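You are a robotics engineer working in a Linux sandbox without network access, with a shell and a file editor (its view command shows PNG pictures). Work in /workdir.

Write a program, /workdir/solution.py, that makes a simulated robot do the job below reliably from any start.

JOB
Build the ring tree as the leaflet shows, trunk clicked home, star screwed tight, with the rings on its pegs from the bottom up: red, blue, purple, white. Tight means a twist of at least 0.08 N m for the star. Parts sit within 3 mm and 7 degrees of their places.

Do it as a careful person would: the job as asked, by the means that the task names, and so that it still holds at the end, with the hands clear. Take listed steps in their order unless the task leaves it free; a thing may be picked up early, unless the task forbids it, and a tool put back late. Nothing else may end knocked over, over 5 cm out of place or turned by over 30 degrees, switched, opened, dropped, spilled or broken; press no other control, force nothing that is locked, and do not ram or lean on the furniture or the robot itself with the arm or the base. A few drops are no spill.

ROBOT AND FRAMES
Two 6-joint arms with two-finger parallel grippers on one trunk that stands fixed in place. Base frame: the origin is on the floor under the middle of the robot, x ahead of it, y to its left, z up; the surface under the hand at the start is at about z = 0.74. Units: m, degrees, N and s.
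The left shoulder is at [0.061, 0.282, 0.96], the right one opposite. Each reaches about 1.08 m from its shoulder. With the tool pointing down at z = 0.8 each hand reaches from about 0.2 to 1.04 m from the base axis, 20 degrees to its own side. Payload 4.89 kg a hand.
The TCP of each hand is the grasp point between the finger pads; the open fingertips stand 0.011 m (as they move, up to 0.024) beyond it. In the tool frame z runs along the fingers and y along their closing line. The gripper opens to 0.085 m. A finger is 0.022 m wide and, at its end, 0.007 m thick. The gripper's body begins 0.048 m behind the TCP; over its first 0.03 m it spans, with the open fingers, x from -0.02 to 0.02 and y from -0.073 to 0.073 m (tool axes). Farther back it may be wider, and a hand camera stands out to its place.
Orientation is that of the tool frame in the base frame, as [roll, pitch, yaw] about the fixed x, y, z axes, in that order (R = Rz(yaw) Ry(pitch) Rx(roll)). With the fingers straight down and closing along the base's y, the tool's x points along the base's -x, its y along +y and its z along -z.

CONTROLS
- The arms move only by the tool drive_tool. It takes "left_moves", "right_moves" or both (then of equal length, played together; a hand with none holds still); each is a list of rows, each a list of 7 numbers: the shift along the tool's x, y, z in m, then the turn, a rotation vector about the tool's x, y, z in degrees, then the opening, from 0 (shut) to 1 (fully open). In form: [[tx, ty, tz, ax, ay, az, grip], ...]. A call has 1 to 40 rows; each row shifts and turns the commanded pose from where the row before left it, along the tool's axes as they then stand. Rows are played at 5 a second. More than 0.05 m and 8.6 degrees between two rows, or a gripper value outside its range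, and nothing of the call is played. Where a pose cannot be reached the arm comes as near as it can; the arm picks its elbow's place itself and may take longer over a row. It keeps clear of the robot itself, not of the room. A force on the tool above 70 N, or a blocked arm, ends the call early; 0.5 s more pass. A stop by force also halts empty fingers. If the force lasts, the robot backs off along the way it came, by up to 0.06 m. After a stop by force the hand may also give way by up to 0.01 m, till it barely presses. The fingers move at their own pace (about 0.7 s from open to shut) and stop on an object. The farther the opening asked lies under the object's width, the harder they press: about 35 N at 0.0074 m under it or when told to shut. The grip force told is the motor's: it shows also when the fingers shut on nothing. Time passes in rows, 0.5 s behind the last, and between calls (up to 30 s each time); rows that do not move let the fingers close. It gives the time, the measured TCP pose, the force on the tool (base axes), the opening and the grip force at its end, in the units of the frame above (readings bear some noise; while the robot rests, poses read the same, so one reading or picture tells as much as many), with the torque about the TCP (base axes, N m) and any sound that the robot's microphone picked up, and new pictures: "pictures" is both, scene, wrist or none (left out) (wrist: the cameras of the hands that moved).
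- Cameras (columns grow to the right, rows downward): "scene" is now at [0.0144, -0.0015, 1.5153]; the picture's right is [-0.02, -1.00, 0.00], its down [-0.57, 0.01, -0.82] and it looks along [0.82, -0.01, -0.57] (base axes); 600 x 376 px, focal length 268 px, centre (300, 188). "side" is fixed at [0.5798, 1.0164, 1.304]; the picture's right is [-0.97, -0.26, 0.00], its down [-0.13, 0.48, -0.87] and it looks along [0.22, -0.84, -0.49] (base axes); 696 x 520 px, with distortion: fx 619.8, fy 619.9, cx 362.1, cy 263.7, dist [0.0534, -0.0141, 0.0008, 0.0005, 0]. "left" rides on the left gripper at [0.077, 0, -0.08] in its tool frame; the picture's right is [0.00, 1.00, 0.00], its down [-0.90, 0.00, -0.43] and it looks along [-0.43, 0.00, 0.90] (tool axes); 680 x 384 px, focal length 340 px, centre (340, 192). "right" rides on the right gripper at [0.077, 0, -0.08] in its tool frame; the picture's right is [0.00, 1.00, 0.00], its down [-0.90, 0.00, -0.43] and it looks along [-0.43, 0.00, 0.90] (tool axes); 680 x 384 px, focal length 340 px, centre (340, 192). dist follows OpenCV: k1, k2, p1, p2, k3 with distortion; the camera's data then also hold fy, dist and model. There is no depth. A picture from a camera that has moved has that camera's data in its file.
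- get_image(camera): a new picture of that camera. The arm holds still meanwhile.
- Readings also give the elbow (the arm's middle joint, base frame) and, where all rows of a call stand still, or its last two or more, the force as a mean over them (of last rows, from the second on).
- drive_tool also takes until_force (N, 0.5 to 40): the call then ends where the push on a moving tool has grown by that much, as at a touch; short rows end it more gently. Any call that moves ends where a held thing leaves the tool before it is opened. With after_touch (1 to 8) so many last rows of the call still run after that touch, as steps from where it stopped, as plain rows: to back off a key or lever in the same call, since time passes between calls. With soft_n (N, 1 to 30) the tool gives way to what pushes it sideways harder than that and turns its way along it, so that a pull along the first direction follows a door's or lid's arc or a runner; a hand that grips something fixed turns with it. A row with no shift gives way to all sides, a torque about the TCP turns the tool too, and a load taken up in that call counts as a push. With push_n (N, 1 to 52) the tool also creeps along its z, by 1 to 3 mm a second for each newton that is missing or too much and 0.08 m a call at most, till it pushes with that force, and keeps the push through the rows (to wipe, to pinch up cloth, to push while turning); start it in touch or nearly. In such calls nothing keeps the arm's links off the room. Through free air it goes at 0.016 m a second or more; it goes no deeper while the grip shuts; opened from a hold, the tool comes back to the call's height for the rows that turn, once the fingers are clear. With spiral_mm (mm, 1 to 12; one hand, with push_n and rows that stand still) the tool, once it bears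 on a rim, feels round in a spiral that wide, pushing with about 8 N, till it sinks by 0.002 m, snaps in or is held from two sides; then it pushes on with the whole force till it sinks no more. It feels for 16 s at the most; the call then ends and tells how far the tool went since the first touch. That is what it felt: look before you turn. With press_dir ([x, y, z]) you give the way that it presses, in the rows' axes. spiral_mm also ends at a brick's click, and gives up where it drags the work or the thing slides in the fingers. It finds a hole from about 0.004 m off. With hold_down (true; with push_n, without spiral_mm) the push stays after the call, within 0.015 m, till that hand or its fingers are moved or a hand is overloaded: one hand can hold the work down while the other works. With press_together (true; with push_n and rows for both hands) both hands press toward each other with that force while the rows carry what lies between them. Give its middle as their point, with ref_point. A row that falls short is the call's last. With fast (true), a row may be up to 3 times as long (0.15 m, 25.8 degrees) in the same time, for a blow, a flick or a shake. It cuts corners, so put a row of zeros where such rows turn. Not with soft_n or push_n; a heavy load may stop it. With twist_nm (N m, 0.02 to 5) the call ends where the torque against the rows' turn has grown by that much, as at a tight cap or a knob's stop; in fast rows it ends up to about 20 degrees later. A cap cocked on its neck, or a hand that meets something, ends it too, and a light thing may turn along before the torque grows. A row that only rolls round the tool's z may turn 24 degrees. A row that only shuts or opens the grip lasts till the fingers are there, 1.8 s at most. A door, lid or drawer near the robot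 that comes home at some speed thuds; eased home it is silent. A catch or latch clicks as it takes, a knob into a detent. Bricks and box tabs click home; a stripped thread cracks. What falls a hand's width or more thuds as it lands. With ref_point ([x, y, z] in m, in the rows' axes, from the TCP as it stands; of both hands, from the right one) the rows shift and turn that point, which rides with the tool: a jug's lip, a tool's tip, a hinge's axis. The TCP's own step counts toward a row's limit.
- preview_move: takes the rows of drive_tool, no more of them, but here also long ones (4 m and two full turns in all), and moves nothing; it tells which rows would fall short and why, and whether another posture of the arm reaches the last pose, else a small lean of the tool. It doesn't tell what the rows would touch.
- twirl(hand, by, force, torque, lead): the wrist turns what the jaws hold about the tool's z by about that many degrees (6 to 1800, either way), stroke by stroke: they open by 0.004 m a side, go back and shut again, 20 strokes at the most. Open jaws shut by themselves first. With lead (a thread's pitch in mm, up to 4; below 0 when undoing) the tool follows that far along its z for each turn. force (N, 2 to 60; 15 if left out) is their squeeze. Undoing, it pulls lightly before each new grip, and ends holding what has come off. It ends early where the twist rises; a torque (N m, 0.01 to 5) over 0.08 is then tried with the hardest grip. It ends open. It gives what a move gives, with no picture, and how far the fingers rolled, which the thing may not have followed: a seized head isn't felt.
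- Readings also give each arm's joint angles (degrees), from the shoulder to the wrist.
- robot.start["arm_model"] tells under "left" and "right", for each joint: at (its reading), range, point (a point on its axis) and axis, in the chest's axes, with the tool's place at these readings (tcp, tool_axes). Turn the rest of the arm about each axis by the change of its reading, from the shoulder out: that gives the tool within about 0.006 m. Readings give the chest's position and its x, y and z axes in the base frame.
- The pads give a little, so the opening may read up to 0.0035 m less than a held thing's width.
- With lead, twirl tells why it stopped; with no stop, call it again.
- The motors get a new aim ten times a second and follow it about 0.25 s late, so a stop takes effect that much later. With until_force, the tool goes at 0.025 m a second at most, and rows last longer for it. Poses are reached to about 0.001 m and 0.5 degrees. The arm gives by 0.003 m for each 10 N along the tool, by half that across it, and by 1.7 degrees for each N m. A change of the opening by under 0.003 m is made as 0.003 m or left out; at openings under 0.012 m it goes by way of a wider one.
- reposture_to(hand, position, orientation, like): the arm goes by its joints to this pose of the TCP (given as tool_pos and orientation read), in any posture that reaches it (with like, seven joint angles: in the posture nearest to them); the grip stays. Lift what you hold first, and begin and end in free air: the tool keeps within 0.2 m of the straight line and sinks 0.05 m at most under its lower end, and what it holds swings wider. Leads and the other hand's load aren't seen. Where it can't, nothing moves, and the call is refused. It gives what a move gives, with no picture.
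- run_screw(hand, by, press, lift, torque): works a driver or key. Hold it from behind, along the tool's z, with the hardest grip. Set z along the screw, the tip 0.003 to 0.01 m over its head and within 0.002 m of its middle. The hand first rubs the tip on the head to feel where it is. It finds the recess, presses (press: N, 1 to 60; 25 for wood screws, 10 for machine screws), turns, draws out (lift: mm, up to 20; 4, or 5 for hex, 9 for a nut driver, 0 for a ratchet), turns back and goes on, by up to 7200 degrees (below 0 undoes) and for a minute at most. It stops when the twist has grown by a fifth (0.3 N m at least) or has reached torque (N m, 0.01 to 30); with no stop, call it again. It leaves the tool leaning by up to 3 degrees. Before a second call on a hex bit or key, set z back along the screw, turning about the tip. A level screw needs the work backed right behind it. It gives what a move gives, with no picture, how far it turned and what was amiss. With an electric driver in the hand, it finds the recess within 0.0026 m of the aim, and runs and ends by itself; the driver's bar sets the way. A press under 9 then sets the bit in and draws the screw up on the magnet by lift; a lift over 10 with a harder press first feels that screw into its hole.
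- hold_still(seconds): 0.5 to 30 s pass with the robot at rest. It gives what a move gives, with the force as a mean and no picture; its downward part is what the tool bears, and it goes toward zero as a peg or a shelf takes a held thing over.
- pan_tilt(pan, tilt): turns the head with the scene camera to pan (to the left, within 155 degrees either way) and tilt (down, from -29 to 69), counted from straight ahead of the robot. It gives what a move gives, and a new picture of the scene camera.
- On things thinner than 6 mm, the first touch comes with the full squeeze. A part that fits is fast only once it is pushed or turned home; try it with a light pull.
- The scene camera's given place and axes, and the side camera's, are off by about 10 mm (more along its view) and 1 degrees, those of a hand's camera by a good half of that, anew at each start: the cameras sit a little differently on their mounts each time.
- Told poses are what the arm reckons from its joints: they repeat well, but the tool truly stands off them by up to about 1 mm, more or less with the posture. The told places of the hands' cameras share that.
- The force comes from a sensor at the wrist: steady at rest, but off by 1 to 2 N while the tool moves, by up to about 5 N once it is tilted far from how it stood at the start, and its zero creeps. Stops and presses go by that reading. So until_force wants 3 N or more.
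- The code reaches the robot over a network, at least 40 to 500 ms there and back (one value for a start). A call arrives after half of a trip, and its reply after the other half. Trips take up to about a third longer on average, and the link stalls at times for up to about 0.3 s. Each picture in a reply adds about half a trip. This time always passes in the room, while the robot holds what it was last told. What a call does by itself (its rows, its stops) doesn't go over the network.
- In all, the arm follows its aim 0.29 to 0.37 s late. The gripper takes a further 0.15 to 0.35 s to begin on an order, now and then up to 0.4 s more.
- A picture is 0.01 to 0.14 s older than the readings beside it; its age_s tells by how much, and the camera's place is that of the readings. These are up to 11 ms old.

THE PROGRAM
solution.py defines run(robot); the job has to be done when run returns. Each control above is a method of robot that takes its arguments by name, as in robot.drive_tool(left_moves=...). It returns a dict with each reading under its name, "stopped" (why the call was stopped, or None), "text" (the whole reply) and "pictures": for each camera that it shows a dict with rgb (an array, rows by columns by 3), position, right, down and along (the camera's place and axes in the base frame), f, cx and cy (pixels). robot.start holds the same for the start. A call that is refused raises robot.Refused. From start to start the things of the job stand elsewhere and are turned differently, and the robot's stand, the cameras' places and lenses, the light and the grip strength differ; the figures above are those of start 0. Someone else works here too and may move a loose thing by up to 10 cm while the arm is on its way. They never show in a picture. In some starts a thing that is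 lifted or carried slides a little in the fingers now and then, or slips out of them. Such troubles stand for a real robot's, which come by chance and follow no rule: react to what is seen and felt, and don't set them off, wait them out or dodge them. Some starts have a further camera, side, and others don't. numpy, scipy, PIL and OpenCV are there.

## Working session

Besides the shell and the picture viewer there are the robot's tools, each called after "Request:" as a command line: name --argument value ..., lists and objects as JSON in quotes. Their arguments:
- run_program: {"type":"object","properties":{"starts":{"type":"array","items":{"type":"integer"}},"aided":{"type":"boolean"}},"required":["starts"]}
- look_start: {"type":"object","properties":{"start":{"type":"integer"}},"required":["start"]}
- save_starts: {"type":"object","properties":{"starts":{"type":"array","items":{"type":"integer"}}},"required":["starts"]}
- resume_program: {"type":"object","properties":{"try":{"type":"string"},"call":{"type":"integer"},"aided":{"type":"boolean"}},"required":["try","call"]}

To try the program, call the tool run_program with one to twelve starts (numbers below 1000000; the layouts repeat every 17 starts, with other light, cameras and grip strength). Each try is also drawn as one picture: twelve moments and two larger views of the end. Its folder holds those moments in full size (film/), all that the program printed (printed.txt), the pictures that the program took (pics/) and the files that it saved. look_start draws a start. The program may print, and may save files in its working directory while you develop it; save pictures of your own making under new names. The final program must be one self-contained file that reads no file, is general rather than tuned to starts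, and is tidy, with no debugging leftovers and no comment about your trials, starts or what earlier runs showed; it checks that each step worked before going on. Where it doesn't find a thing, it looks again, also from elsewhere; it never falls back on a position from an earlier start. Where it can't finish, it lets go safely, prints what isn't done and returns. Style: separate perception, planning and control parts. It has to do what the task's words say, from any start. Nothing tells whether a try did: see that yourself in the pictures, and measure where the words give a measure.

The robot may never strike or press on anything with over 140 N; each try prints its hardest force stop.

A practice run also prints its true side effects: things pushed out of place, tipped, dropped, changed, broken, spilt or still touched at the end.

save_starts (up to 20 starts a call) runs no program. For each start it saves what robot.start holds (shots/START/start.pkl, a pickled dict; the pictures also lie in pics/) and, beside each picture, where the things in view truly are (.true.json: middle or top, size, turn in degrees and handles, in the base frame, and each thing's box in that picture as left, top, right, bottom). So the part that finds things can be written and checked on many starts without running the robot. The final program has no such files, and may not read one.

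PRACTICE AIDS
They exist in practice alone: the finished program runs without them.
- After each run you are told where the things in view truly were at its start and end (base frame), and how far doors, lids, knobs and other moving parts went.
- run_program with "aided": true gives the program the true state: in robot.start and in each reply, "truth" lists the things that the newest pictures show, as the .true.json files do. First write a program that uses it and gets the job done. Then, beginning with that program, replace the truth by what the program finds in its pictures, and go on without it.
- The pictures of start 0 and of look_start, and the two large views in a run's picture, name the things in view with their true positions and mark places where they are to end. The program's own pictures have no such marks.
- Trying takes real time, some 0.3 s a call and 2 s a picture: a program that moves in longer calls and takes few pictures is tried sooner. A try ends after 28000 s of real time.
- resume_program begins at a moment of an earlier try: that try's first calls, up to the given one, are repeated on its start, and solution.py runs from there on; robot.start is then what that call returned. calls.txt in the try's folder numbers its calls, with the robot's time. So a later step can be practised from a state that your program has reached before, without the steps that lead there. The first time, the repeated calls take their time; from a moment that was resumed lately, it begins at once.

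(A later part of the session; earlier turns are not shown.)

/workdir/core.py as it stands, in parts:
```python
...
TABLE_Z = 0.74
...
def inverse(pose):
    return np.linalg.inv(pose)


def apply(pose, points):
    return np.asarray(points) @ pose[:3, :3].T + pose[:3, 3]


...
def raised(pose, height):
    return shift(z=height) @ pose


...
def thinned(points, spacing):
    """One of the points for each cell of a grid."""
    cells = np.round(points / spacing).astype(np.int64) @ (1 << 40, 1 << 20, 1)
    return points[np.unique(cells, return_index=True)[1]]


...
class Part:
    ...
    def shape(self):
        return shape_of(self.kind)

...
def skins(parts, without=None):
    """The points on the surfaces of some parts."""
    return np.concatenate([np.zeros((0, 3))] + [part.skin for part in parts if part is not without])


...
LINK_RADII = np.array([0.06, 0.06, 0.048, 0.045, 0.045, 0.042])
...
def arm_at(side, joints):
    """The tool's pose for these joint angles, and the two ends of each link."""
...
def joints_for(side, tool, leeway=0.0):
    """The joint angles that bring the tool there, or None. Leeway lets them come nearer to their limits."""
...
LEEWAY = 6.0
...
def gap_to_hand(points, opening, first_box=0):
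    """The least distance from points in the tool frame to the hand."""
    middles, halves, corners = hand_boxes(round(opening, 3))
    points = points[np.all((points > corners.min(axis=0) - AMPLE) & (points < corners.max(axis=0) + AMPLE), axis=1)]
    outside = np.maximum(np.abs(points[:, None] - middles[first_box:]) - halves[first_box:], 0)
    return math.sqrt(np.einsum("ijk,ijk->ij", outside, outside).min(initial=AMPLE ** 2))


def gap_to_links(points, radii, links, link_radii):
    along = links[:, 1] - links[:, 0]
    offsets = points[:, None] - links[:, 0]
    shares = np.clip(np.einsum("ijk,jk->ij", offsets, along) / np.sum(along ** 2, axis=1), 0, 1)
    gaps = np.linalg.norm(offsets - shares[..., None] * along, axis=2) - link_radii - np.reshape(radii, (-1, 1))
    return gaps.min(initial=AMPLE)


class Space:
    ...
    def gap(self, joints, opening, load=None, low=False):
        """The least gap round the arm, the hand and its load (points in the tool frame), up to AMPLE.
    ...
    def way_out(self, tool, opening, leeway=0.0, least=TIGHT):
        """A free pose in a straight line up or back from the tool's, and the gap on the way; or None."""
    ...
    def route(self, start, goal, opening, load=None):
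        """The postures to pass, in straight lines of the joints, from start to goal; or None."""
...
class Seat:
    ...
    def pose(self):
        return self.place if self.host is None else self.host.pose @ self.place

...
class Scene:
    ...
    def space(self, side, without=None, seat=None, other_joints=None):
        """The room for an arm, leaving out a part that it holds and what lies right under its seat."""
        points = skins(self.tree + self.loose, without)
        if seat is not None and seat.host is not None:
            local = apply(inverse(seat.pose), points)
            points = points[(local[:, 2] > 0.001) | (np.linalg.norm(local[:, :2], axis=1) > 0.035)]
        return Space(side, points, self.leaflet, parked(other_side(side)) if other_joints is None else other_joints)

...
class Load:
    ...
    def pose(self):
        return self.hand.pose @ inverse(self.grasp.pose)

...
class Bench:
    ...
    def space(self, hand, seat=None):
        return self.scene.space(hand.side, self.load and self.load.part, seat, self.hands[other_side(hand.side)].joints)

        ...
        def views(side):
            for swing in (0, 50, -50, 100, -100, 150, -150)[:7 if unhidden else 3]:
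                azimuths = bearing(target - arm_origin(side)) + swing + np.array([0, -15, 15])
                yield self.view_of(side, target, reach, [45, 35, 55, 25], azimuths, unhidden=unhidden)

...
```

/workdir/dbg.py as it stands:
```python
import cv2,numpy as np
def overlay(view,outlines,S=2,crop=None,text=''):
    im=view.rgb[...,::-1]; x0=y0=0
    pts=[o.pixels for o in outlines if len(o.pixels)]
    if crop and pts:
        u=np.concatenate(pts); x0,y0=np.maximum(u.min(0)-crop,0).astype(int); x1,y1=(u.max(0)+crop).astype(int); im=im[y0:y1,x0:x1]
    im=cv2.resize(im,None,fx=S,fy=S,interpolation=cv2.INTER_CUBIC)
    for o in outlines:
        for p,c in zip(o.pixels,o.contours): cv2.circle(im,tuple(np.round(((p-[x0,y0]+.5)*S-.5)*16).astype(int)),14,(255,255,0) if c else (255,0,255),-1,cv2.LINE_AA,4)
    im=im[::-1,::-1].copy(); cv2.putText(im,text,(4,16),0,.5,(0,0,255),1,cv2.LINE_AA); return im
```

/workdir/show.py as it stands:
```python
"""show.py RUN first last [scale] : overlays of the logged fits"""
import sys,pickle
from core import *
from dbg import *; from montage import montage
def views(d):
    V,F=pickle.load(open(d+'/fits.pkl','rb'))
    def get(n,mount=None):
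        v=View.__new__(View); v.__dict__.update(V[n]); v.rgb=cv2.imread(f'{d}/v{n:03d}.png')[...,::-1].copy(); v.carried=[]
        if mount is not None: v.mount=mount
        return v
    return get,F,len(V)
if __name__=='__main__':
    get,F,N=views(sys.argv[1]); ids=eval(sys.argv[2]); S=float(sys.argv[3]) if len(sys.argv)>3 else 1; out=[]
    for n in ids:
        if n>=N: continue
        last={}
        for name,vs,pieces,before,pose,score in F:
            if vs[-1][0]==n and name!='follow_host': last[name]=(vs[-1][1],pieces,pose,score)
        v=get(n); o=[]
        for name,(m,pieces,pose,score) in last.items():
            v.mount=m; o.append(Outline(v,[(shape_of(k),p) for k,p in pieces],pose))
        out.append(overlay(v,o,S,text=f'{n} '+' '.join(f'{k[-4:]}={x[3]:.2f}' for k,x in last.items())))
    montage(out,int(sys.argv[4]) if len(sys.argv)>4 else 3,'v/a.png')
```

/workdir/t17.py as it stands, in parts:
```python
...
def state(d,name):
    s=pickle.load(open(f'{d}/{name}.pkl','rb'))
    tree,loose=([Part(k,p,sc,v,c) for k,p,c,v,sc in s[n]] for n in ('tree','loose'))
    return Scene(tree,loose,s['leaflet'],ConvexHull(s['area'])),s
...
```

```bash
cd /workdir; cat > t30.py <<'E'
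from t17 import *
import core
d='runs/028_start57'; get,F,N=views(d); sc,s=state(d,'s394')
part=[p for p in sc.loose if p.kind=='top bough'][0]
print([p.kind for p in sc.loose])
f=[f for f in F if f[0]=='locate' and f[1][-1][0]==122][0]; part.pose=f[4]
grasp=inverse(part.pose)@get(123).tool
load=apply(inverse(grasp),thinned(part.shape.skin,0.006))
sp=sc.space('left',part)
a,b=joints_for('left',get(122).tool,18),joints_for('left',get(124).tool,6)
print(a,b)
path=sp.route(a,b,0.03,load); print(len(path))
for p in path: print(p, arm_at('left',p)[0][:3,3])
P=skins(sc.tree)
idx=cKDTree(P)
for u,v in zip(path,path[1:]):
  for sh in np.linspace(0,1,21):
    j=u+sh*(v-u); tool,links=arm_at('left',j)
    core.AMPLE=0.2
    g=[round(gap_to_links(P,0,links[k:k+1],LINK_RADII[k:k+1]),3) for k in range(2,6)]
    h=gap_to_hand(apply(inverse(tool),P),0.03)
    core.AMPLE=0.03
    print(round(sh,2),tool[:3,3],g,'hand %.3f'%h,'load %.3f'%idx.query(apply(tool,load))[0].min(), 'gap %.3f'%sp.gap(j,0.03,load))
print(sc.tree[0].pose)
E
python3 t30.py; python3 show.py runs/028_start57 "[121,122,123,124,125,126]" 0.9 3; ls runs/028_start57/film runs/028_start57/pics | head -30
```

```text
['top bough', 'star']
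[ -7.74   41.09   79.918 121.137  89.805  32.812] [  4.062  34.191  56.111  90.539  89.676 -74.201]
2
[ -7.74   41.09   79.918 121.137  89.805  32.812] [0.787 0.383 0.837]
[  4.062  34.191  56.111  90.539  89.676 -74.201] [0.78  0.233 1.068]
0.0 [0.787 0.383 0.837] [np.float64(0.2), np.float64(0.131), np.float64(0.116), np.float64(0.05)] hand 0.021 load 0.002 gap -0.000
0.05 [0.79  0.376 0.847] [np.float64(0.2), np.float64(0.132), np.float64(0.117), np.float64(0.051)] hand 0.020 load 0.001 gap -0.001
0.1 [0.793 0.369 0.858] [np.float64(0.2), np.float64(0.133), np.float64(0.118), np.float64(0.053)] hand 0.019 load 0.001 gap -0.001
0.15 [0.795 0.361 0.869] [np.float64(0.2), np.float64(0.135), np.float64(0.121), np.float64(0.057)] hand 0.015 load 0.002 gap -0.000
0.2 [0.797 0.354 0.88 ] [np.float64(0.2), np.float64(0.138), np.float64(0.124), np.float64(0.063)] hand 0.011 load 0.006 gap 0.004
0.25 [0.799 0.346 0.892] [np.float64(0.2), np.float64(0.142), np.float64(0.129), np.float64(0.062)] hand 0.008 load 0.014 gap 0.008
0.3 [0.8   0.339 0.903] [np.float64(0.2), np.float64(0.148), np.float64(0.134), np.float64(0.062)] hand 0.003 load 0.003 gap 0.001
0.35 [0.801 0.331 0.914] [np.float64(0.2), np.float64(0.154), np.float64(0.14), np.float64(0.063)] hand 0.000 load 0.001 gap -0.001
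0.4 [0.802 0.324 0.926] [np.float64(0.2), np.float64(0.161), np.float64(0.148), np.float64(0.064)] hand 0.000 load 0.001 gap -0.001
0.45 [0.802 0.316 0.937] [np.float64(0.2), np.float64(0.168), np.float64(0.156), np.float64(0.066)] hand 0.000 load 0.001 gap -0.001
0.5 [0.802 0.309 0.949] [np.float64(0.2), np.float64(0.177), np.float64(0.164), np.float64(0.07)] hand 0.000 load 0.002 gap -0.000
0.55 [0.801 0.301 0.961] [np.float64(0.2), np.float64(0.186), np.float64(0.173), np.float64(0.076)] hand 0.000 load 0.010 gap 0.000
0.6 [0.8   0.293 0.973] [np.float64(0.2), np.float64(0.196), np.float64(0.183), np.float64(0.083)] hand 0.003 load 0.010 gap 0.003
0.65 [0.799 0.286 0.984] [np.float64(0.2), np.float64(0.2), np.float64(0.193), np.float64(0.091)] hand 0.000 load 0.010 gap 0.000
0.7 [0.798 0.278 0.996] [np.float64(0.2), np.float64(0.2), np.float64(0.2), np.float64(0.1)] hand 0.000 load 0.007 gap 0.000
0.75 [0.796 0.27  1.008] [np.float64(0.2), np.float64(0.2), np.float64(0.2), np.float64(0.11)] hand 0.001 load 0.009 gap 0.001
0.8 [0.793 0.263 1.02 ] [np.float64(0.2), np.float64(0.2), np.float64(0.2), np.float64(0.12)] hand 0.005 load 0.010 gap 0.005
0.85 [0.791 0.255 1.032] [np.float64(0.2), np.float64(0.2), np.float64(0.2), np.float64(0.131)] hand 0.016 load 0.015 gap 0.013
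0.9 [0.788 0.248 1.044] [np.float64(0.2), np.float64(0.2), np.float64(0.2), np.float64(0.142)] hand 0.029 load 0.026 gap 0.024
0.95 [0.784 0.24  1.056] [np.float64(0.2), np.float64(0.2), np.float64(0.2), np.float64(0.154)] hand 0.042 load 0.038 gap 0.030
1.0 [0.78  0.233 1.068] [np.float64(0.2), np.float64(0.2), np.float64(0.2), np.float64(0.166)] hand 0.054 load 0.051 gap 0.030
[[-0.206 -0.978  0.     0.778]
 [ 0.978 -0.206 -0.     0.245]
 [ 0.     0.     1.     0.74 ]
 [ 0.     0.     0.     1.   ]]
runs/028_start57/film:
00_0s.png
01_68s.png
02_138s.png
03_233s.png
04_337s.png
05_537s.png
06_745s.png
07_1096s.png
08_1289s.png
09_1592s.png
10_1866s.png
11_2210s.png

runs/028_start57/pics:
000_left.json
000_left.png
000_right.json
000_right.png
000_scene.json
000_scene.png
000_side.json
000_side.png
004_left.json
004_left.png
006_left.json
006_left.png
009_left.json
009_left.png
011_left.json
```

View /workdir/v/a.png

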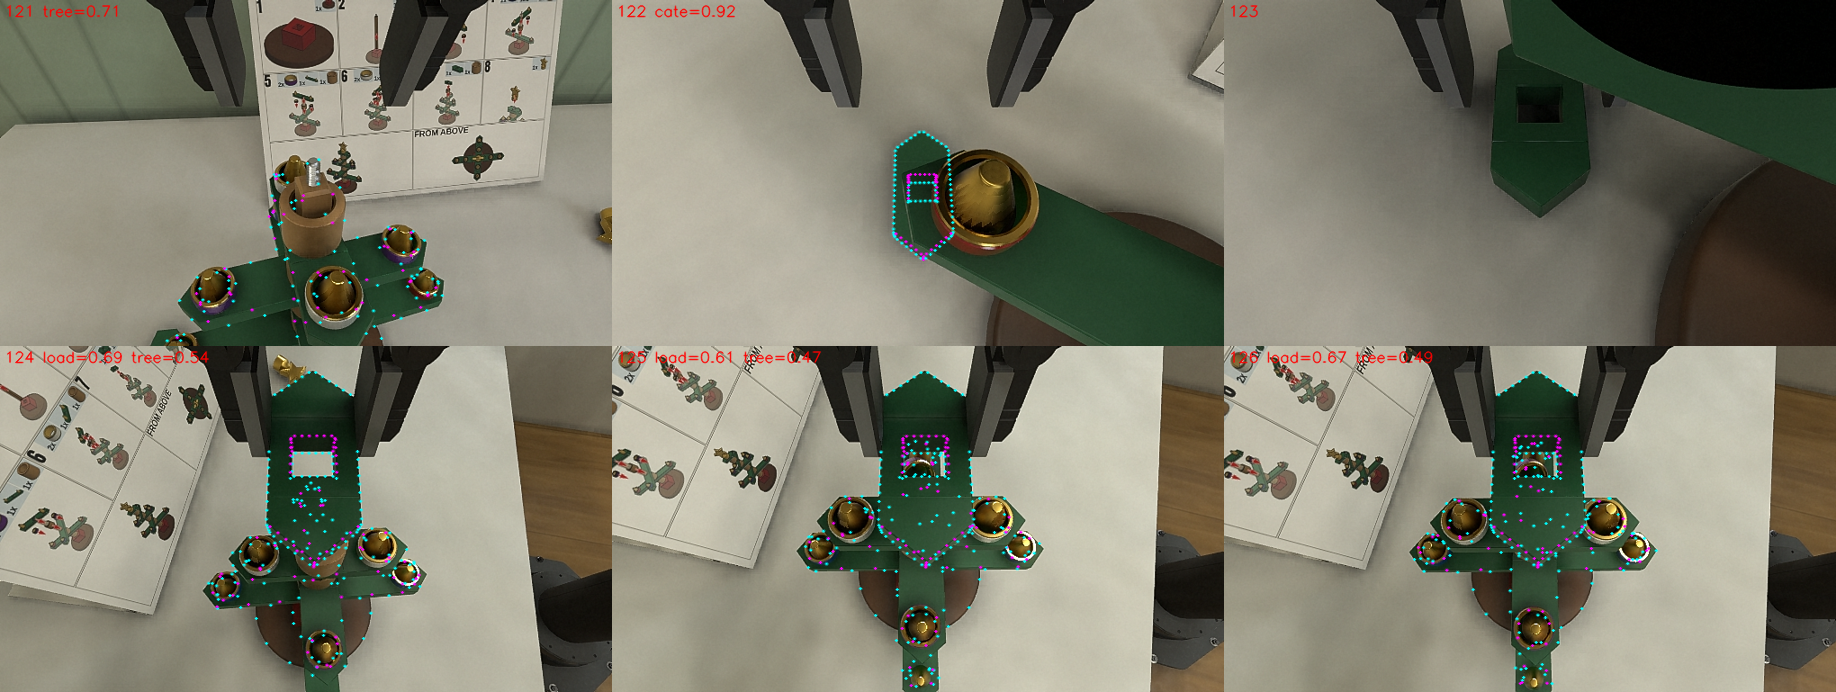

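```bash
cd /workdir; awk '$1>=1540 && $1<=1640' runs/028_start57/log.txt | cut -c1-220 | head -40; echo; grep -n "v3[3-9]\|v40" runs/027_start38/log.txt | cut -c1-220; grep -l thud runs/02[78]*/log.txt; grep -h thud runs/02[78]*/log.txt | cut -c1-200
```

```text
1546.1    look r v163 call 584 d(mm)=[ 0.5 -0.6  0.1] r=[-0.   0.1  0. ] re [ 0.2 -0.8 -0.2] w 0.0853
1546.1    stray ring sc 0.56 sn 0.44 share 1.00
1546.1 HUNT ['ring'] at [0.803 0.158 0.835] v [161, 162, 163] ('ring', array([0.795, 0.152, 0.843]), 'lean 58') None
1546.1 SURVEYED missing {}
1546.1 PICK red ring [0.795 0.152] left tilt 90 cam high at [0.021 0.    0.005] cost 3.9 to [0.694 0.002] call 584
1574.7    look l v164 call 587 d(mm)=[-0.6  0.6  0.2] r=[-0.1  0.1 -0.1] re [0.9 0.  0.1] w 0.0356
1574.7    locate ring v [164] sc 0.60 sn 0.48 n 95 d(mm)=[ 1.6 -0.1  0. ] r=[-0.  -0.   7.6]
1579.5    play l 11 {'until_force': 6.0} stop: None off [ 0.2 -0.7 -0.5] z 0.1199 F [-0.8 -0.3  3.7] Tz -0.020 j6 -24 w 0.0356 
1579.5    look l v165 call 589 d(mm)=[-0.  -0.7 -0.6] r=[0.  0.1 0.1] re [1.1 0.  0.3] w 0.0356
1579.5    presence ring v165 0.56 [17.8  0.   0.   0. ]
1581.7    play l 2 {} stop: None off [0.  0.  0.2] z 0.1199 F [-0.7 -0.1  3.6] Tz 0.000 j6 -24 w 0.0237 
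1592.4    look l v166 call 593 d(mm)=[ 1.2  0.2 -0.3] r=[-0.  -0.1 -0. ] re [0.8 0.3 0.1] w 0.0231
1592.4    follow_load ring v [166] sc 0.87 sn 0.75 n 101 d(mm)=[-0.1 -0.3  0.7] r=[2.8 0.6 0.5]
1592.4 TROUBLE the red ring can't be put down the way it is held
1592.4    look l v167 call 594 d(mm)=[ 0.  -0.1  0.1] r=[ 0. -0. -0.] re [ 0.7  0.4 -0. ] w 0.0231
1592.4    follow_load ring v [167] sc 0.87 sn 0.75 n 101 d(mm)=[-0. -0. -0.] r=[-0.  0.  0.]
1596.7    look l v168 call 596 d(mm)=[-0.1  0.2 -0.1] r=[ 0. -0.  0.] re [0.7 0.6 0.6] w 0.0231
1596.7    follow_load ring v [168] sc 0.87 sn 0.74 n 100 d(mm)=[-0. -0. -0.] r=[-0.  0.  0.]
1599.3    look l v169 call 598 d(mm)=[-0.4 -0.4  0.3] r=[ 0.  0. -0.] re [0.9 0.4 0.1] w 0.0231
1599.3    follow_load ring v [169] sc 0.89 sn 0.73 n 100 d(mm)=[-0. -0.  0.] r=[-0. -0. -0.]
1603.2    play l 12 {'until_force': 6.0} stop: None off [ 0.2  0.  -0.2] z 0.0284 F [-1.2 -1.1 -2. ] Tz 0.170 j6 119 w 0.0231 
1604.8    play l 2 {} stop: None off [ 0.1  0.  -0.2] z 0.0284 F [-1.4 -1.  -2.1] Tz 0.190 j6 119 w 0.0351 
1607.0 SURVEY call 601 doubted ['red ring']
1611.9    play l 19 {} stop: None off [-1.6 -0.7 -0.9] z 0.2597 F [-0.5 -0.9  0.6] Tz 0.020 j6 13 w 0.0351 {'heard': 'thud'}
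1611.9    look l v170 call 603 d(mm)=[-1.8 -0.6 -1.4] r=[ 0.  -0.1  0.4] re [1.1 0.4 0.6] w 0.0351
1614.6    look l v171 call 605 d(mm)=[0.3 0.4 0.6] r=[-0.  -0.  -0.3] re [1.  0.2 0.6] w 0.0853
1617.2    look l v172 call 607 d(mm)=[ 0.1 -0.1  0.1] r=[-0.1  0.1 -0. ] re [0.9 0.3 0.6] w 0.0819
1620.3    look l v173 call 609 d(mm)=[-0.3  0.1 -0.2] r=[-0.   0.1 -0.1] re [1.2 0.2 0.8] w 0.0853
1627.8    look r v174 call 612 d(mm)=[-1.1  0.1  0.4] r=[ 0.4  0.4 -0.1] re [ 0.2 -0.7 -0.2] w 0.0853
1630.7    look r v175 call 614 d(mm)=[0.7 0.  0.9] r=[-0.1  0.1  0.1] re [ 0.  -1.2 -0.4] w 0.0853
1633.8    look r v176 call 616 d(mm)=[ 0.  -0.1 -0.1] r=[ 0.  -0.2 -0.1] re [ 0.2 -1.  -0.5] w 0.0853
1636.6    look r v177 call 618 d(mm)=[-0.3  0.5  0.1] r=[-0.2 -0.1 -0.1] re [ 0.4 -1.   0. ] w 0.0853
1636.6    follow_tree base v [173, 172] sc -0.02 sn 0.03 n 180 d(mm)=[-0.1 -0.1 -0.1] r=[ 0.  -0.   0.1]
1636.6    follow_tree base v [173, 172] sc -0.02 sn 0.03 n 180 d(mm)=[-0.1 -0.1 -0.1] r=[ 0.  -0.   0.1]
1636.6 TROUBLE the tree isn't where it was
1636.6 SURVEY call 618 doubted ['red ring']

88: 272.7    look l v33 call 95 d(mm)=[0.  0.2 0.5] r=[-0.1 -0.  -0.4] re [-0.7  0.3  0.5] w 0.0301
96: 315.2    look l v34 call 111 d(mm)=[ 0.1 -0.2 -0.9] r=[0.1 0.1 0.1] re [-0.6  0.4  0.7] w 0.0484
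97: 315.2    presence longest bough v34 0.91 
101: 320.9    look l v35 call 113 d(mm)=[ 0.4  0.  -0.2] r=[-0.   0.1  0.2] re [-0.8  0.1  0.5] w 0.0412
104: 325.9    look l v36 call 115 d(mm)=[0.1 0.6 0.3] r=[-0.   0.1  0.2] re [-0.9 -0.   0.7] w 0.0412
105: 325.9    presence ring v36 0.00 [ 0.   0.   0.  13.9]
108: 333.5    look l v37 call 118 d(mm)=[-0.2 -0.1  0.1] r=[0.1 0.  0.1] re [-0.7  0.1  0.6] w 0.0412
109: 336.4    look l v38 call 120 d(mm)=[-0.6  0.1 -0.4] r=[-0.2 -0.  -0. ] re [-0.7 -0.   0.5] w 0.0851
110: 339.8    look l v39 call 122 d(mm)=[-0.1  0.   0.2] r=[-0.2  0.2  0.3] re [-0.4  0.4  0.6] w 0.0851
111: 344.0    look l v40 call 124 d(mm)=[ 0.2  1.2 -0.4] r=[ 0.1  0.1 -0.2] re [-0.5  0.2  0.5] w 0.0851
runs/027_start34/log.txt
runs/027_start38/log.txt
runs/027_start41/log.txt
runs/028_start57/log.txt
runs/028_start67/log.txt
 875.1    play l 20 {} stop: row 14 (left hand): the held thing left the tool off [ 28.7 -89.   26.6] z 0.2533 F [ 1.9 -0.1 -1.3] Tz -0.100 j6 -63 w 0.0127 {'heard': 'thud'}
1322.1    play l 18 {} stop: row 11 (left hand): the held thing left the tool off [ 12.3 -85.8 -64.9] z 0.2930 F [-0.4 -0.6  0.2] Tz 0.010 j6 17 w 0.0 {'heard': 'thud'}
 837.8    play l 19 {} stop: row 12 (left hand): the held thing left the tool off [ 12.2 111.8 -53. ] z 0.2105 F [ 0.   0.5 -0.3] Tz -0.010 j6 -27 w 0.0136 {'heard': 'thud'}
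1089.0    play l 27 {} stop: row 12 (left hand): the held thing left the tool off [162.2 224.   -2.5] z 0.2992 F [ 0.4  0.6 -0.3] Tz -0.040 j6 -4 w 0.0132 {'heard': 'thud'}
1065.1    play l 24 {} stop: None off [-0.2 -0.4 -0.3] z 0.3274 F [-1.8 -0.3  0.2] Tz 0.000 j6 -74 w 0.0299 {'heard': 'thud, thud'}
1611.9    play l 19 {} stop: None off [-1.6 -0.7 -0.9] z 0.2597 F [-0.5 -0.9  0.6] Tz 0.020 j6 13 w 0.0351 {'heard': 'thud'}
 855.0    play l 21 {} stop: row 6 (left hand): the held thing left the tool off [-153.3 -274.4 -194.6] z 0.1375 F [-0.8 -0.4  0.5] Tz 0.060 j6 0 w 0.0216 {'heard': 'thud'}
```

```bash
cd /workdir; sed -n 94,122p runs/027_start38/log.txt | cut -c1-200; cat > t31.py <<'E'
from t17 import *
import core
def trace(sc,sp,side,path,opening,load=None,n=11):
    P=skins(sc.tree); idx=cKDTree(P)
    for u,v in zip(path,path[1:]):
      for sh in np.linspace(0,1,n):
        j=u+sh*(v-u); tool,links=arm_at(side,j)
        core.AMPLE=0.2
        g=[float(round(gap_to_links(P,0,links[k:k+1],LINK_RADII[k:k+1]),3)) for k in range(2,6)]
        h=gap_to_hand(apply(inverse(tool),P),opening)
        core.AMPLE=0.03
        print(round(sh,2),tool[:3,3],g,'hand %.3f'%h,load is not None and 'load %.3f'%idx.query(apply(tool,load))[0].min(), 'gap %.3f'%sp.gap(j,opening,load))
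if __name__=='__main__':
    d='runs/028_start57'; get,F,N=views(d); sc,s=state(d,'s601')
    print(get(169).tool, sc.tree[0].pose[:3,3])
    sp=sc.space('left')
    low=get(169).tool.copy(); low[2,3]=TABLE_Z+0.0284
    w=sp.way_out(low,0.0351,LEEWAY,least=0.0005); print(w)
    st=w[0] if w else raised(low,.07)
    a,b=joints_for('left',st,18),joints_for('left',get(170).tool,6)
    path=sp.route(a,b,0.0351); print(path); trace(sc,sp,'left',path,0.0351)
    print('---- 38')
    d='runs/027_start38'; get,F,N=views(d); sc,s=state(d,'s116'); sp=sc.space('left')
    for n in (34,35,36,37,38): print(n,get(n).tool[:3,3],joints_for('left',get(n).tool,18))
    for m,n in ((34,35),(35,37)):
        path=sp.route(joints_for('left',get(m).tool,18),joints_for('left',get(n).tool,18),0.0412); print(len(path)); trace(sc,sp,'left',path,0.0412)
E
python3 t31.py
```

```text
 311.1    play l 5 {'until_force': 6.0, 'soft_n': 2} stop: None off [-0.1  0.   1.1] z 0.1044 F [ 1.1 -0.2  1.4] Tz 0.000 j6 63 w 0.0301 
 312.8    play l 2 {} stop: None off [ 0.2 -0.2 -0.6] z 0.1038 F [-1.5 -0.6 -1.7] Tz 0.040 j6 63 w 0.0484 
 315.2    look l v34 call 111 d(mm)=[ 0.1 -0.2 -0.9] r=[0.1 0.1 0.1] re [-0.6  0.4  0.7] w 0.0484
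 315.2    presence longest bough v34 0.91 
 315.2    follow_tree base v [34] sc 0.81 sn 0.79 n 170 d(mm)=[-0.1  0.3  0. ] r=[-0.  -0.   0.1]
 315.2    follow_bough longest bough v [34] sc 0.91 sn 0.94 n 127 d(mm)=[-0.3  0.1 -0.2] r=[-0.  0. -0.]
 315.2 PICK red ring [0.749 0.002] left tilt 15 cam low at [-0.004  0.     0.028] cost 0.3 to longest bough call 111
 320.9    look l v35 call 113 d(mm)=[ 0.4  0.  -0.2] r=[-0.   0.1  0.2] re [-0.8  0.1  0.5] w 0.0412
 320.9    locate ring v [35] sc 0.82 sn 0.55 n 123 d(mm)=[0.8 1.1 0.2] r=[-0. -0. -0.]
 325.9    play l 11 {'until_force': 6.0} stop: None off [0.  0.5 0.5] z 0.0290 F [-0.5 -0.5 -1. ] Tz 0.050 j6 7 w 0.0412 
 325.9    look l v36 call 115 d(mm)=[0.1 0.6 0.3] r=[-0.   0.1  0.2] re [-0.9 -0.   0.7] w 0.0412
 325.9    presence ring v36 0.00 [ 0.   0.   0.  13.9]
 325.9 TROUBLE the red ring isn't between the fingers
 328.7 SURVEY call 116 doubted ['red ring']
 333.5    look l v37 call 118 d(mm)=[-0.2 -0.1  0.1] r=[0.1 0.  0.1] re [-0.7  0.1  0.6] w 0.0412
 336.4    look l v38 call 120 d(mm)=[-0.6  0.1 -0.4] r=[-0.2 -0.  -0. ] re [-0.7 -0.   0.5] w 0.0851
 339.8    look l v39 call 122 d(mm)=[-0.1  0.   0.2] r=[-0.2  0.2  0.3] re [-0.4  0.4  0.6] w 0.0851
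 344.0    look l v40 call 124 d(mm)=[ 0.2  1.2 -0.4] r=[ 0.1  0.1 -0.2] re [-0.5  0.2  0.5] w 0.0851
 351.7    look r v41 call 127 d(mm)=[ 0.   0.9 -0.3] r=[-0.1  0.2  0.1] re [ 1.   1.1 -0.9] w 0.0851
 354.7    look r v42 call 129 d(mm)=[ 0.  -1.2  0.9] r=[-0.1 -0.1  0.1] re [ 1.   0.8 -0.7] w 0.0851
 357.5    look r v43 call 131 d(mm)=[-0.5  0.4 -0.9] r=[ 0.1 -0.2 -0.2] re [ 1.1  0.7 -0.5] w 0.0851
 360.4    look r v44 call 133 d(mm)=[ 0.1 -0.1  0.6] r=[0.  0.1 0.2] re [ 0.7  0.7 -0.8] w 0.0851
 360.4    follow_tree base v [41, 40] sc 0.91 sn 0.79 n 208 d(mm)=[-2.3  8.1  0.3] r=[-0.   0.   4.9]
 373.2    look l v45 call 136 d(mm)=[-0.1  0.1  0.2] r=[ 0.2 -0.1 -0. ] re [-0.7  0.   0.4] w 0.0851
 375.7    look l v46 call 138 d(mm)=[0.1 0.4 0.1] r=[ 0.1 -0.  -0.2] re [-0.5  0.2  0.9] w 0.0851
 380.1    look l v47 call 140 d(mm)=[-0.2 -0.2 -0.2] r=[-0.2 -0.2 -0. ] re [-0.9  0.   0.4] w 0.0851
 380.1    stray ring sc 0.02 sn 0.21 share 1.00
 380.1 HUNT ['ring'] at [0.7   0.016 0.749] v [45, 46, 47] None None
 393.7    look l v48 call 142 d(mm)=[-1.  -0.3 -0.5] r=[-0.2  0.3  0. ] re [-0.5  0.4  0.4] w 0.0851
[[-0.002 -0.966  0.259  0.688]
 [-0.641 -0.198 -0.741  0.015]
 [ 0.767 -0.167 -0.619  0.782]
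 [ 0.     0.     0.     1.   ]] [0.774 0.24  0.74 ]
(array([[-0.002, -0.966,  0.259,  0.688],
       [-0.641, -0.198, -0.741,  0.015],
       [ 0.767, -0.167, -0.619,  0.838],
       [ 0.   ,  0.   ,  0.   ,  1.   ]]), 0.00521761301036032)
[array([  8.993,  43.949, 103.187, 178.125,  46.228, 118.655]), array([  6.873,  18.38 , 106.452, 154.03 ,  45.165, 116.093]), array([-17.547,   1.761, 111.103, 117.395,  91.05 ,  13.012])]
0.0 [0.688 0.015 0.838] [0.132, 0.107, 0.061, 0.06] hand 0.060 False gap 0.030
0.1 [0.688 0.018 0.86 ] [0.143, 0.119, 0.072, 0.066] hand 0.065 False gap 0.030
0.2 [0.686 0.02  0.88 ] [0.15, 0.132, 0.085, 0.074] hand 0.075 False gap 0.030
0.3 [0.684 0.023 0.901] [0.158, 0.141, 0.088, 0.083] hand 0.085 False gap 0.030
0.4 [0.681 0.025 0.922] [0.169, 0.152, 0.095, 0.093] hand 0.086 False gap 0.030
0.5 [0.677 0.028 0.942] [0.18, 0.165, 0.106, 0.099] hand 0.092 False gap 0.030
0.6 [0.673 0.031 0.962] [0.188, 0.177, 0.119, 0.107] hand 0.103 False gap 0.030
0.7 [0.667 0.034 0.982] [0.198, 0.187, 0.134, 0.115] hand 0.115 False gap 0.030
0.8 [0.661 0.037 1.001] [0.2, 0.199, 0.15, 0.125] hand 0.118 False gap 0.030
0.9 [0.654 0.04  1.02 ] [0.2, 0.2, 0.167, 0.136] hand 0.124 False gap 0.030
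1.0 [0.646 0.043 1.038] [0.2, 0.2, 0.186, 0.149] hand 0.134 False gap 0.030
0.0 [0.646 0.043 1.038] [0.2, 0.2, 0.186, 0.149] hand 0.134 False gap 0.030
0.1 [0.657 0.083 1.03 ] [0.2, 0.2, 0.188, 0.13] hand 0.111 False gap 0.030
0.2 [0.663 0.124 1.022] [0.2, 0.2, 0.193, 0.118] hand 0.086 False gap 0.030
0.3 [0.665 0.166 1.015] [0.2, 0.2, 0.2, 0.113] hand 0.060 False gap 0.030
0.4 [0.663 0.208 1.009] [0.2, 0.2, 0.2, 0.116] hand 0.042 False gap 0.030
0.5 [0.657 0.251 1.003] [0.2, 0.2, 0.2, 0.127] hand 0.047 False gap 0.030
0.6 [0.646 0.292 1.   ] [0.2, 0.2, 0.2, 0.144] hand 0.065 False gap 0.030
0.7 [0.632 0.333 0.997] [0.2, 0.2, 0.2, 0.166] hand 0.092 False gap 0.030
0.8 [0.614 0.372 0.996] [0.2, 0.2, 0.2, 0.192] hand 0.125 False gap 0.030
0.9 [0.593 0.41  0.997] [0.2, 0.2, 0.2, 0.2] hand 0.161 False gap 0.030
1.0 [0.569 0.445 0.999] [0.2, 0.2, 0.2, 0.2] hand 0.197 False gap 0.030
---- 38
34 [0.702 0.159 0.914] [ 19.585  31.389  92.123 135.687 115.268  62.935]
35 [0.746 0.003 0.838] [ 22.277  45.596  76.957 137.34   91.893   7.24 ]
36 [0.746 0.005 0.769] [ 22.136  51.166  78.337 144.299  91.855   7.122]
37 [0.575 0.446 0.978] [-17.316   4.096 111.898 120.128  91.356  11.848]
38 [0.74  0.497 0.952] [-19.649  22.879  96.671 134.793  84.681 -19.463]
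3
0.0 [0.702 0.159 0.914] [0.146, 0.149, 0.153, 0.058] hand 0.014 False gap 0.014
0.1 [0.696 0.156 0.912] [0.151, 0.154, 0.155, 0.062] hand 0.017 False gap 0.017
0.2 [0.69  0.153 0.911] [0.156, 0.159, 0.158, 0.065] hand 0.022 False gap 0.022
0.3 [0.684 0.149 0.91 ] [0.16, 0.163, 0.16, 0.069] hand 0.027 False gap 0.027
0.4 [0.678 0.146 0.909] [0.165, 0.168, 0.163, 0.073] hand 0.033 False gap 0.030
0.5 [0.671 0.143 0.908] [0.17, 0.173, 0.166, 0.078] hand 0.038 False gap 0.030
0.6 [0.665 0.14  0.907] [0.175, 0.178, 0.169, 0.082] hand 0.036 False gap 0.030
0.7 [0.659 0.137 0.906] [0.18, 0.182, 0.172, 0.087] hand 0.032 False gap 0.030
0.8 [0.652 0.133 0.905] [0.184, 0.187, 0.175, 0.091] hand 0.029 False gap 0.029
0.9 [0.646 0.13  0.904] [0.189, 0.192, 0.179, 0.096] hand 0.029 False gap 0.029
1.0 [0.639 0.127 0.904] [0.194, 0.197, 0.182, 0.101] hand 0.030 False gap 0.030
0.0 [0.639 0.127 0.904] [0.194, 0.197, 0.182, 0.101] hand 0.030 False gap 0.030
0.1 [0.652 0.114 0.899] [0.179, 0.182, 0.174, 0.095] hand 0.027 False gap 0.027
0.2 [0.664 0.102 0.893] [0.163, 0.166, 0.166, 0.091] hand 0.022 False gap 0.022
0.3 [0.676 0.09  0.888] [0.148, 0.151, 0.16, 0.088] hand 0.019 False gap 0.019
0.4 [0.687 0.077 0.882] [0.133, 0.136, 0.154, 0.087] hand 0.026 False gap 0.026
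0.5 [0.698 0.065 0.875] [0.118, 0.12, 0.149, 0.088] hand 0.035 False gap 0.030
0.6 [0.708 0.052 0.868] [0.103, 0.105, 0.145, 0.091] hand 0.044 False gap 0.030
0.7 [0.718 0.04  0.861] [0.088, 0.089, 0.142, 0.095] hand 0.052 False gap 0.030
0.8 [0.728 0.027 0.854] [0.074, 0.074, 0.138, 0.102] hand 0.060 False gap 0.030
0.9 [0.737 0.015 0.846] [0.06, 0.059, 0.135, 0.109] hand 0.069 False gap 0.030
1.0 [0.746 0.003 0.838] [0.046, 0.044, 0.132, 0.117] hand 0.077 False gap 0.030
4
0.0 [0.746 0.003 0.838] [0.046, 0.044, 0.132, 0.117] hand 0.077 False gap 0.030
0.1 [0.744 0.005 0.859] [0.06, 0.059, 0.142, 0.117] hand 0.088 False gap 0.030
0.2 [0.742 0.006 0.879] [0.077, 0.076, 0.152, 0.117] hand 0.088 False gap 0.030
0.3 [0.739 0.008 0.899] [0.095, 0.095, 0.164, 0.121] hand 0.086 False gap 0.030
0.4 [0.736 0.011 0.92 ] [0.114, 0.114, 0.177, 0.126] hand 0.085 False gap 0.030
0.5 [0.732 0.013 0.94 ] [0.133, 0.134, 0.191, 0.134] hand 0.084 False gap 0.030
0.6 [0.727 0.016 0.96 ] [0.153, 0.154, 0.2, 0.143] hand 0.083 False gap 0.030
0.7 [0.722 0.019 0.98 ] [0.173, 0.175, 0.2, 0.153] hand 0.084 False gap 0.030
0.8 [0.716 0.022 0.999] [0.193, 0.195, 0.2, 0.164] hand 0.091 False gap 0.030
0.9 [0.71  0.025 1.019] [0.2, 0.2, 0.2, 0.176] hand 0.100 False gap 0.030
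1.0 [0.703 0.029 1.038] [0.2, 0.2, 0.2, 0.189] hand 0.111 False gap 0.030
0.0 [0.703 0.029 1.038] [0.2, 0.2, 0.2, 0.189] hand 0.111 False gap 0.030
0.1 [0.706 0.054 1.04 ] [0.2, 0.2, 0.2, 0.176] hand 0.094 False gap 0.030
0.2 [0.709 0.08  1.042] [0.2, 0.2, 0.2, 0.165] hand 0.074 False gap 0.030
0.3 [0.71  0.104 1.044] [0.2, 0.2, 0.2, 0.157] hand 0.055 False gap 0.030
0.4 [0.711 0.129 1.045] [0.2, 0.2, 0.2, 0.151] hand 0.040 False gap 0.030
0.5 [0.71  0.154 1.047] [0.2, 0.2, 0.2, 0.148] hand 0.033 False gap 0.030
0.6 [0.709 0.178 1.048] [0.2, 0.2, 0.2, 0.148] hand 0.039 False gap 0.030
0.7 [0.706 0.201 1.049] [0.2, 0.2, 0.2, 0.151] hand 0.037 False gap 0.030
0.8 [0.703 0.224 1.05 ] [0.2, 0.2, 0.2, 0.156] hand 0.041 False gap 0.030
0.9 [0.698 0.247 1.051] [0.2, 0.2, 0.2, 0.163] hand 0.056 False gap 0.030
1.0 [0.693 0.269 1.052] [0.2, 0.2, 0.2, 0.172] hand 0.072 False gap 0.030
0.0 [0.693 0.269 1.052] [0.2, 0.2, 0.2, 0.172] hand 0.072 False gap 0.030
0.1 [0.685 0.291 1.045] [0.2, 0.2, 0.2, 0.178] hand 0.087 False gap 0.030
0.2 [0.676 0.311 1.038] [0.2, 0.2, 0.2, 0.185] hand 0.103 False gap 0.030
0.3 [0.666 0.331 1.031] [0.2, 0.2, 0.2, 0.194] hand 0.116 False gap 0.030
0.4 [0.655 0.351 1.024] [0.2, 0.2, 0.2, 0.2] hand 0.130 False gap 0.030
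0.5 [0.644 0.369 1.016] [0.2, 0.2, 0.2, 0.2] hand 0.144 False gap 0.030
0.6 [0.631 0.386 1.009] [0.2, 0.2, 0.2, 0.2] hand 0.159 False gap 0.030
0.7 [0.618 0.403 1.001] [0.2, 0.2, 0.2, 0.2] hand 0.176 False gap 0.030
0.8 [0.605 0.418 0.994] [0.2, 0.2, 0.2, 0.2] hand 0.193 False gap 0.030
0.9 [0.59  0.433 0.986] [0.2, 0.2, 0.2, 0.2] hand 0.200 False gap 0.030
1.0 [0.575 0.446 0.978] [0.2, 0.2, 0.2, 0.2] hand 0.200 False gap 0.030
```

```bash
cd /workdir; for f in t*.py; do echo "$f: $(head -c 150 $f | tr '\n' ' ')"; done; cat ed.py; grep -n "def presence" -A32 src/p2_perception.py; grep -n "def band_votes" -A32 src/p2_perception.py
```

```text
t1.py: import pickle,time from core import * from dbg import *; from montage import montage np.set_printoptions(precision=4,suppress=True,linewidth=160) LOG=
t10.py: from show import * import core np.set_printoptions(precision=4, suppress=True, linewidth=200) def D(a,b): return "d=%s r=%s" % (((b[:3, 3] - a[:3, 3])
t11.py: from t5 import * for d in sorted(glob.glob('runs/00[56]_start*')):     k=int(d.split('start')[1])%17; V=load(d)     for s,vs in V.items(): calibrate_o
t12.py: from t9 import * P=scene(9); b=[p for p in P.loose if p.kind=='longest bough'][0] sp=P.space('left'); skin=b.shape.skin for off in (-0.08,-0.055,-0.02
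t13.py: from show import * np.set_printoptions(precision=1,suppress=True,linewidth=200,floatmode='fixed') for run in sys.argv[1:]:     get,F,N=views(run); pre
t14.py: from show import * np.set_printoptions(precision=1,suppress=True,linewidth=200,floatmode='fixed') for run in sys.argv[1:]:     get,F,N=views(run); pre
t15.py: # presence scores on seats: after (retreat view) and before (staging view) from show import * np.set_printoptions(precision=2,suppress=True,linewidth=
t16.py: """in-hand fits of boughs against truth: error along/across/up in mm, tilt""" import sys,pickle from core import * np.set_printoptions(precision=1,sup
t17.py: """offline stray finder: t17.py RUN state views kind""" import sys,pickle,time from show import * np.set_printoptions(precision=3,suppress=True,linewi
t18.py: """plans for fallen poses""" from t17 import * from t9 import desc sc,s=state('runs/020_start23','s072') def trial(kind,att,xy,step,z=0):     sc,s=sta
t19.py: """replay hunts: t19.py RUN [max] ; ONLY=view ids""" from t17 import * import re,glob,os,core def events(run):     d='runs/'+run; first=0; seen=-1; ou
t2.py: import pickle,time from core import * from dbg import *; from montage import montage np.set_printoptions(precision=4,suppress=True,linewidth=160) LOG=
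t20.py: """crops round the trunk's stud: t20.py RUN:id ...""" from show import * import glob,re from t17 import state out=[] for a in sys.argv[1:]:     run,n=
t21.py: """cache ring hunts: clouds, close views, things""" from t19 import * out=[] for run,ids in (('021_start35',[71,74,215,249,266,428,443,635,647,678,431
t22.py: from t17 import * import core for run,close,cloud,parts in pickle.load(open('v/ringhunts.pkl','rb'))[int(sys.argv[1])::2]:     get,F,N=views('runs/'+r
t23.py: """Monte Carlo of landings: t23.py seed count [kinds regex] ; prints the cases with no plan""" from t17 import * import glob,re runs=['020_start25','0
t24.py: from t23 import * for seed in eval(sys.argv[1]):     sc,step,part,text=case(seed); b=sc.tree[0]     print(text,'tree',b.middle[:2],'yaw %.0f'%bearing(
t25.py: from t23 import * ims=[] for seed in eval(sys.argv[1]):     sc,step,part,text=case(seed); im=np.full((400,400,3),255,np.uint8); c=part.middle[:2]     
t26.py: from t17 import * get,F,N=views('runs/027_start36'); out=[] for ids,p in (([68,69,70],(0.746,0.309,0.745)),([71,72,73],(0.535,-0.195,0.745))):     V=[
t27.py: from t17 import * import glob for d in sorted(glob.glob('runs/018*')+glob.glob('runs/020*')+glob.glob('runs/027*'))[int(sys.argv[1])::2]:     get,F,N=
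t28.py: from t17 import * d='runs/027_start38'; get,F,N=views(d); sc,s=state(d,'s116') base=sc.tree[0].pose; pieces=[(p.shape,inverse(base)@p.pose) for p in s
t29.py: from t17 import * d='runs/027_start38'; get,F,N=views(d); sc,s=state(d,'s116') base=sc.tree[0].pose; pieces=[(p.shape,inverse(base)@p.pose) for p in s
t3.py: import pickle,time from core import * from dbg import *; from montage import montage np.set_printoptions(precision=4,suppress=True,linewidth=160) LOG=
t30.py: from t17 import * import core d='runs/028_start57'; get,F,N=views(d); sc,s=state(d,'s394') part=[p for p in sc.loose if p.kind=='top bough'][0] print(
t31.py: from t17 import * import core def trace(sc,sp,side,path,opening,load=None,n=11):     P=skins(sc.tree); idx=cKDTree(P)     for u,v in zip(path,path[1:]
t4.py: from core import * import lib0,time rng=np.random.default_rng(0) for side in SIDES:     worst=0     for k in range(200):         q=rng.uniform([-40,-2
t5.py: import pickle,time,sys,glob,json from core import * from dbg import *; from montage import montage np.set_printoptions(precision=4,suppress=True,linew
t6.py: from t5 import * out=[] for d,xy in (('runs/005_start5',(.617,.035)),('runs/005_start5',(.626,-.234)),('runs/005_start2',(.535,-.196)),('runs/005_star
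t7.py: from t5 import * out=[] for d in sorted(glob.glob('runs/00[56]_start*'),key=lambda d:int(d.split('start')[1])):     k=int(d.split('start')[1]); V=load
t8.py: from t5 import * out=[] for d in sorted(glob.glob('runs/00[56]_start*'),key=lambda d:int(d.split('start')[1])):     k=int(d.split('start')[1]); V=load
t9.py: from t5 import * def scene(k):     parts=[Part(a,b,colour=c) for a,b,c in pickle.load(open(f'v/layout{k}.pkl','rb'))]     for p in parts: p.pose[2,3]=
import glob
def sub(n, old, new):
    path = glob.glob(f'/workdir/src/p{n}_*.py')[0] if isinstance(n, int) else n
    s = open(path).read()
    assert s.count(old) == 1, (path, old, s.count(old))
    open(path, 'w').write(s.replace(old, new))
def between(n, first, until, new):
    path = glob.glob(f'/workdir/src/p{n}_*.py')[0]
    s = open(path).read()
    assert s.count(first) == 1, (first, s.count(first))
    i = s.index(first); j = s.index(until, i + 1) if until else len(s)
    open(path, 'w').write(s[:i] + new + s[j:])
370:def presence(view, kind, pose, others=()):
371-    """How well a view bears out that a part is at this pose, give or take a little."""
372-    return search(view, alone(kind), pose, 0.0015, (0,), others, view.camera[:3, :2].T).score
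373-
374-
375-# ---- finding loose parts
376-
377-def blobs(view, paint, height, least_area):
378-    """Patches of a paint, each as its points on a level plane at that height over the table."""
379-    mask = cv2.morphologyEx((view.likeness[paint] > 0.5).astype(np.uint8), cv2.MORPH_CLOSE, np.ones((3, 3)))
380-    count, labels, stats, _ = cv2.connectedComponentsWithStats(mask)
381-    for label in range(1, count):
382-        if stats[label, cv2.CC_STAT_AREA] < 8:
383-            continue
384-        points = view.on_plane(np.argwhere(labels == label)[:, ::-1].astype(float), TABLE_Z + height)
385-        sight = np.median(points, axis=0) - view.camera[:3, 3]
386-        reach = np.linalg.norm(sight)
387-        if reach < 0.75 and len(points) * (reach / view.focal) ** 2 > least_area and -sight[2] > 0.35 * reach:
388-            yield points[:, :2]
389-
390-
391-def spread(points):
392-    """Middle, bearing, length and width of the smallest rectangle round the points."""
393-    middle, (length, width), angle = cv2.minAreaRect(points.astype(np.float32) * 1000)
394-    if width > length:
395-        length, width, angle = width, length, angle + 90
396-    return np.array(middle) / 1000, angle, length / 1000, width / 1000
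397-
398-
399-def guesses(view, kinds):
400-    """Guesses at loose parts from patches of colour: (kind, pose, radius, yaws) to search from."""
401-    for points in blobs(view, "red", 0.042, 1.2e-3) if "base" in kinds else ():
402-        middle, _, length, _ = spread(points)
495:def band_votes(view, pose, others=()):
496-    """How many pixels of a ring's band speak for each of the ring colours; none unless the ring shows well."""
497-    fit = search(view, alone("ring"), pose, 0.003, (0,), others, view.camera[:3, :2].T)
498-    around, pose = circle(48), fit.pose
499-    facing = around @ apply(inverse(pose), view.camera[:3, 3])[:2]
500-    around = around[facing > 0.5 * facing.max()]
501-    points = np.concatenate([np.c_[0.0117 * around, np.full(len(around), z)] for z in (0.003, 0.0045, 0.006)])
502-    pixels = view.project(apply(pose, points))
503-    things = [(shape_of("ring"), pose), *view.riders, *others]
504-    pixels = pixels[view.contains(pixels)]
505-    pixels = pixels[view.trace(pixels, things)[1] == "band"] if len(pixels) else pixels
506-    if len(pixels) < 6:
507-        return np.zeros(len(RING_COLOURS))
508-    tints = sample(np.ascontiguousarray(view.tint[..., :2]), pixels)
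509-    hues = np.degrees(np.arctan2(tints[:, 1], tints[:, 0]))
510-    strength = np.linalg.norm(tints, axis=1)
511-    votes = [ramp(strength, 0.15, 0.35) * ramp(np.abs(hues - hue), 38, 22) for hue in (-12, 118, 52)]
512-    votes.append(ramp(strength, 0.25, 0.12))
513-    height = np.linalg.norm(np.diff(view.project(apply(pose, [(0, 0, 0), (0, 0, 0.0085)])), axis=0))
514-    return np.mean(votes, axis=1) * max(0.0, height - 2.5) * ramp(fit.score, 0.35, 0.55)
515-
516-
517-def name_colours(rings, colours):
518-    """Shares the colours out among the rings, as their votes fit best."""
519-    if rings:
520-        votes = np.array([ring.colour_votes / (ring.colour_votes.sum() + 1) for ring in rings])
521-        rows, columns = linear_sum_assignment(-votes[:, [RING_COLOURS.index(colour) for colour in colours]])
522-        for row, column in zip(rows, columns):
523-            rings[row].colour = colours[column]
524-
525-
526-def find_leaflet(views, parts):
527-    """The frame at the middle of the leaflet's lower edge: the nearest long dark line behind the parts."""
```

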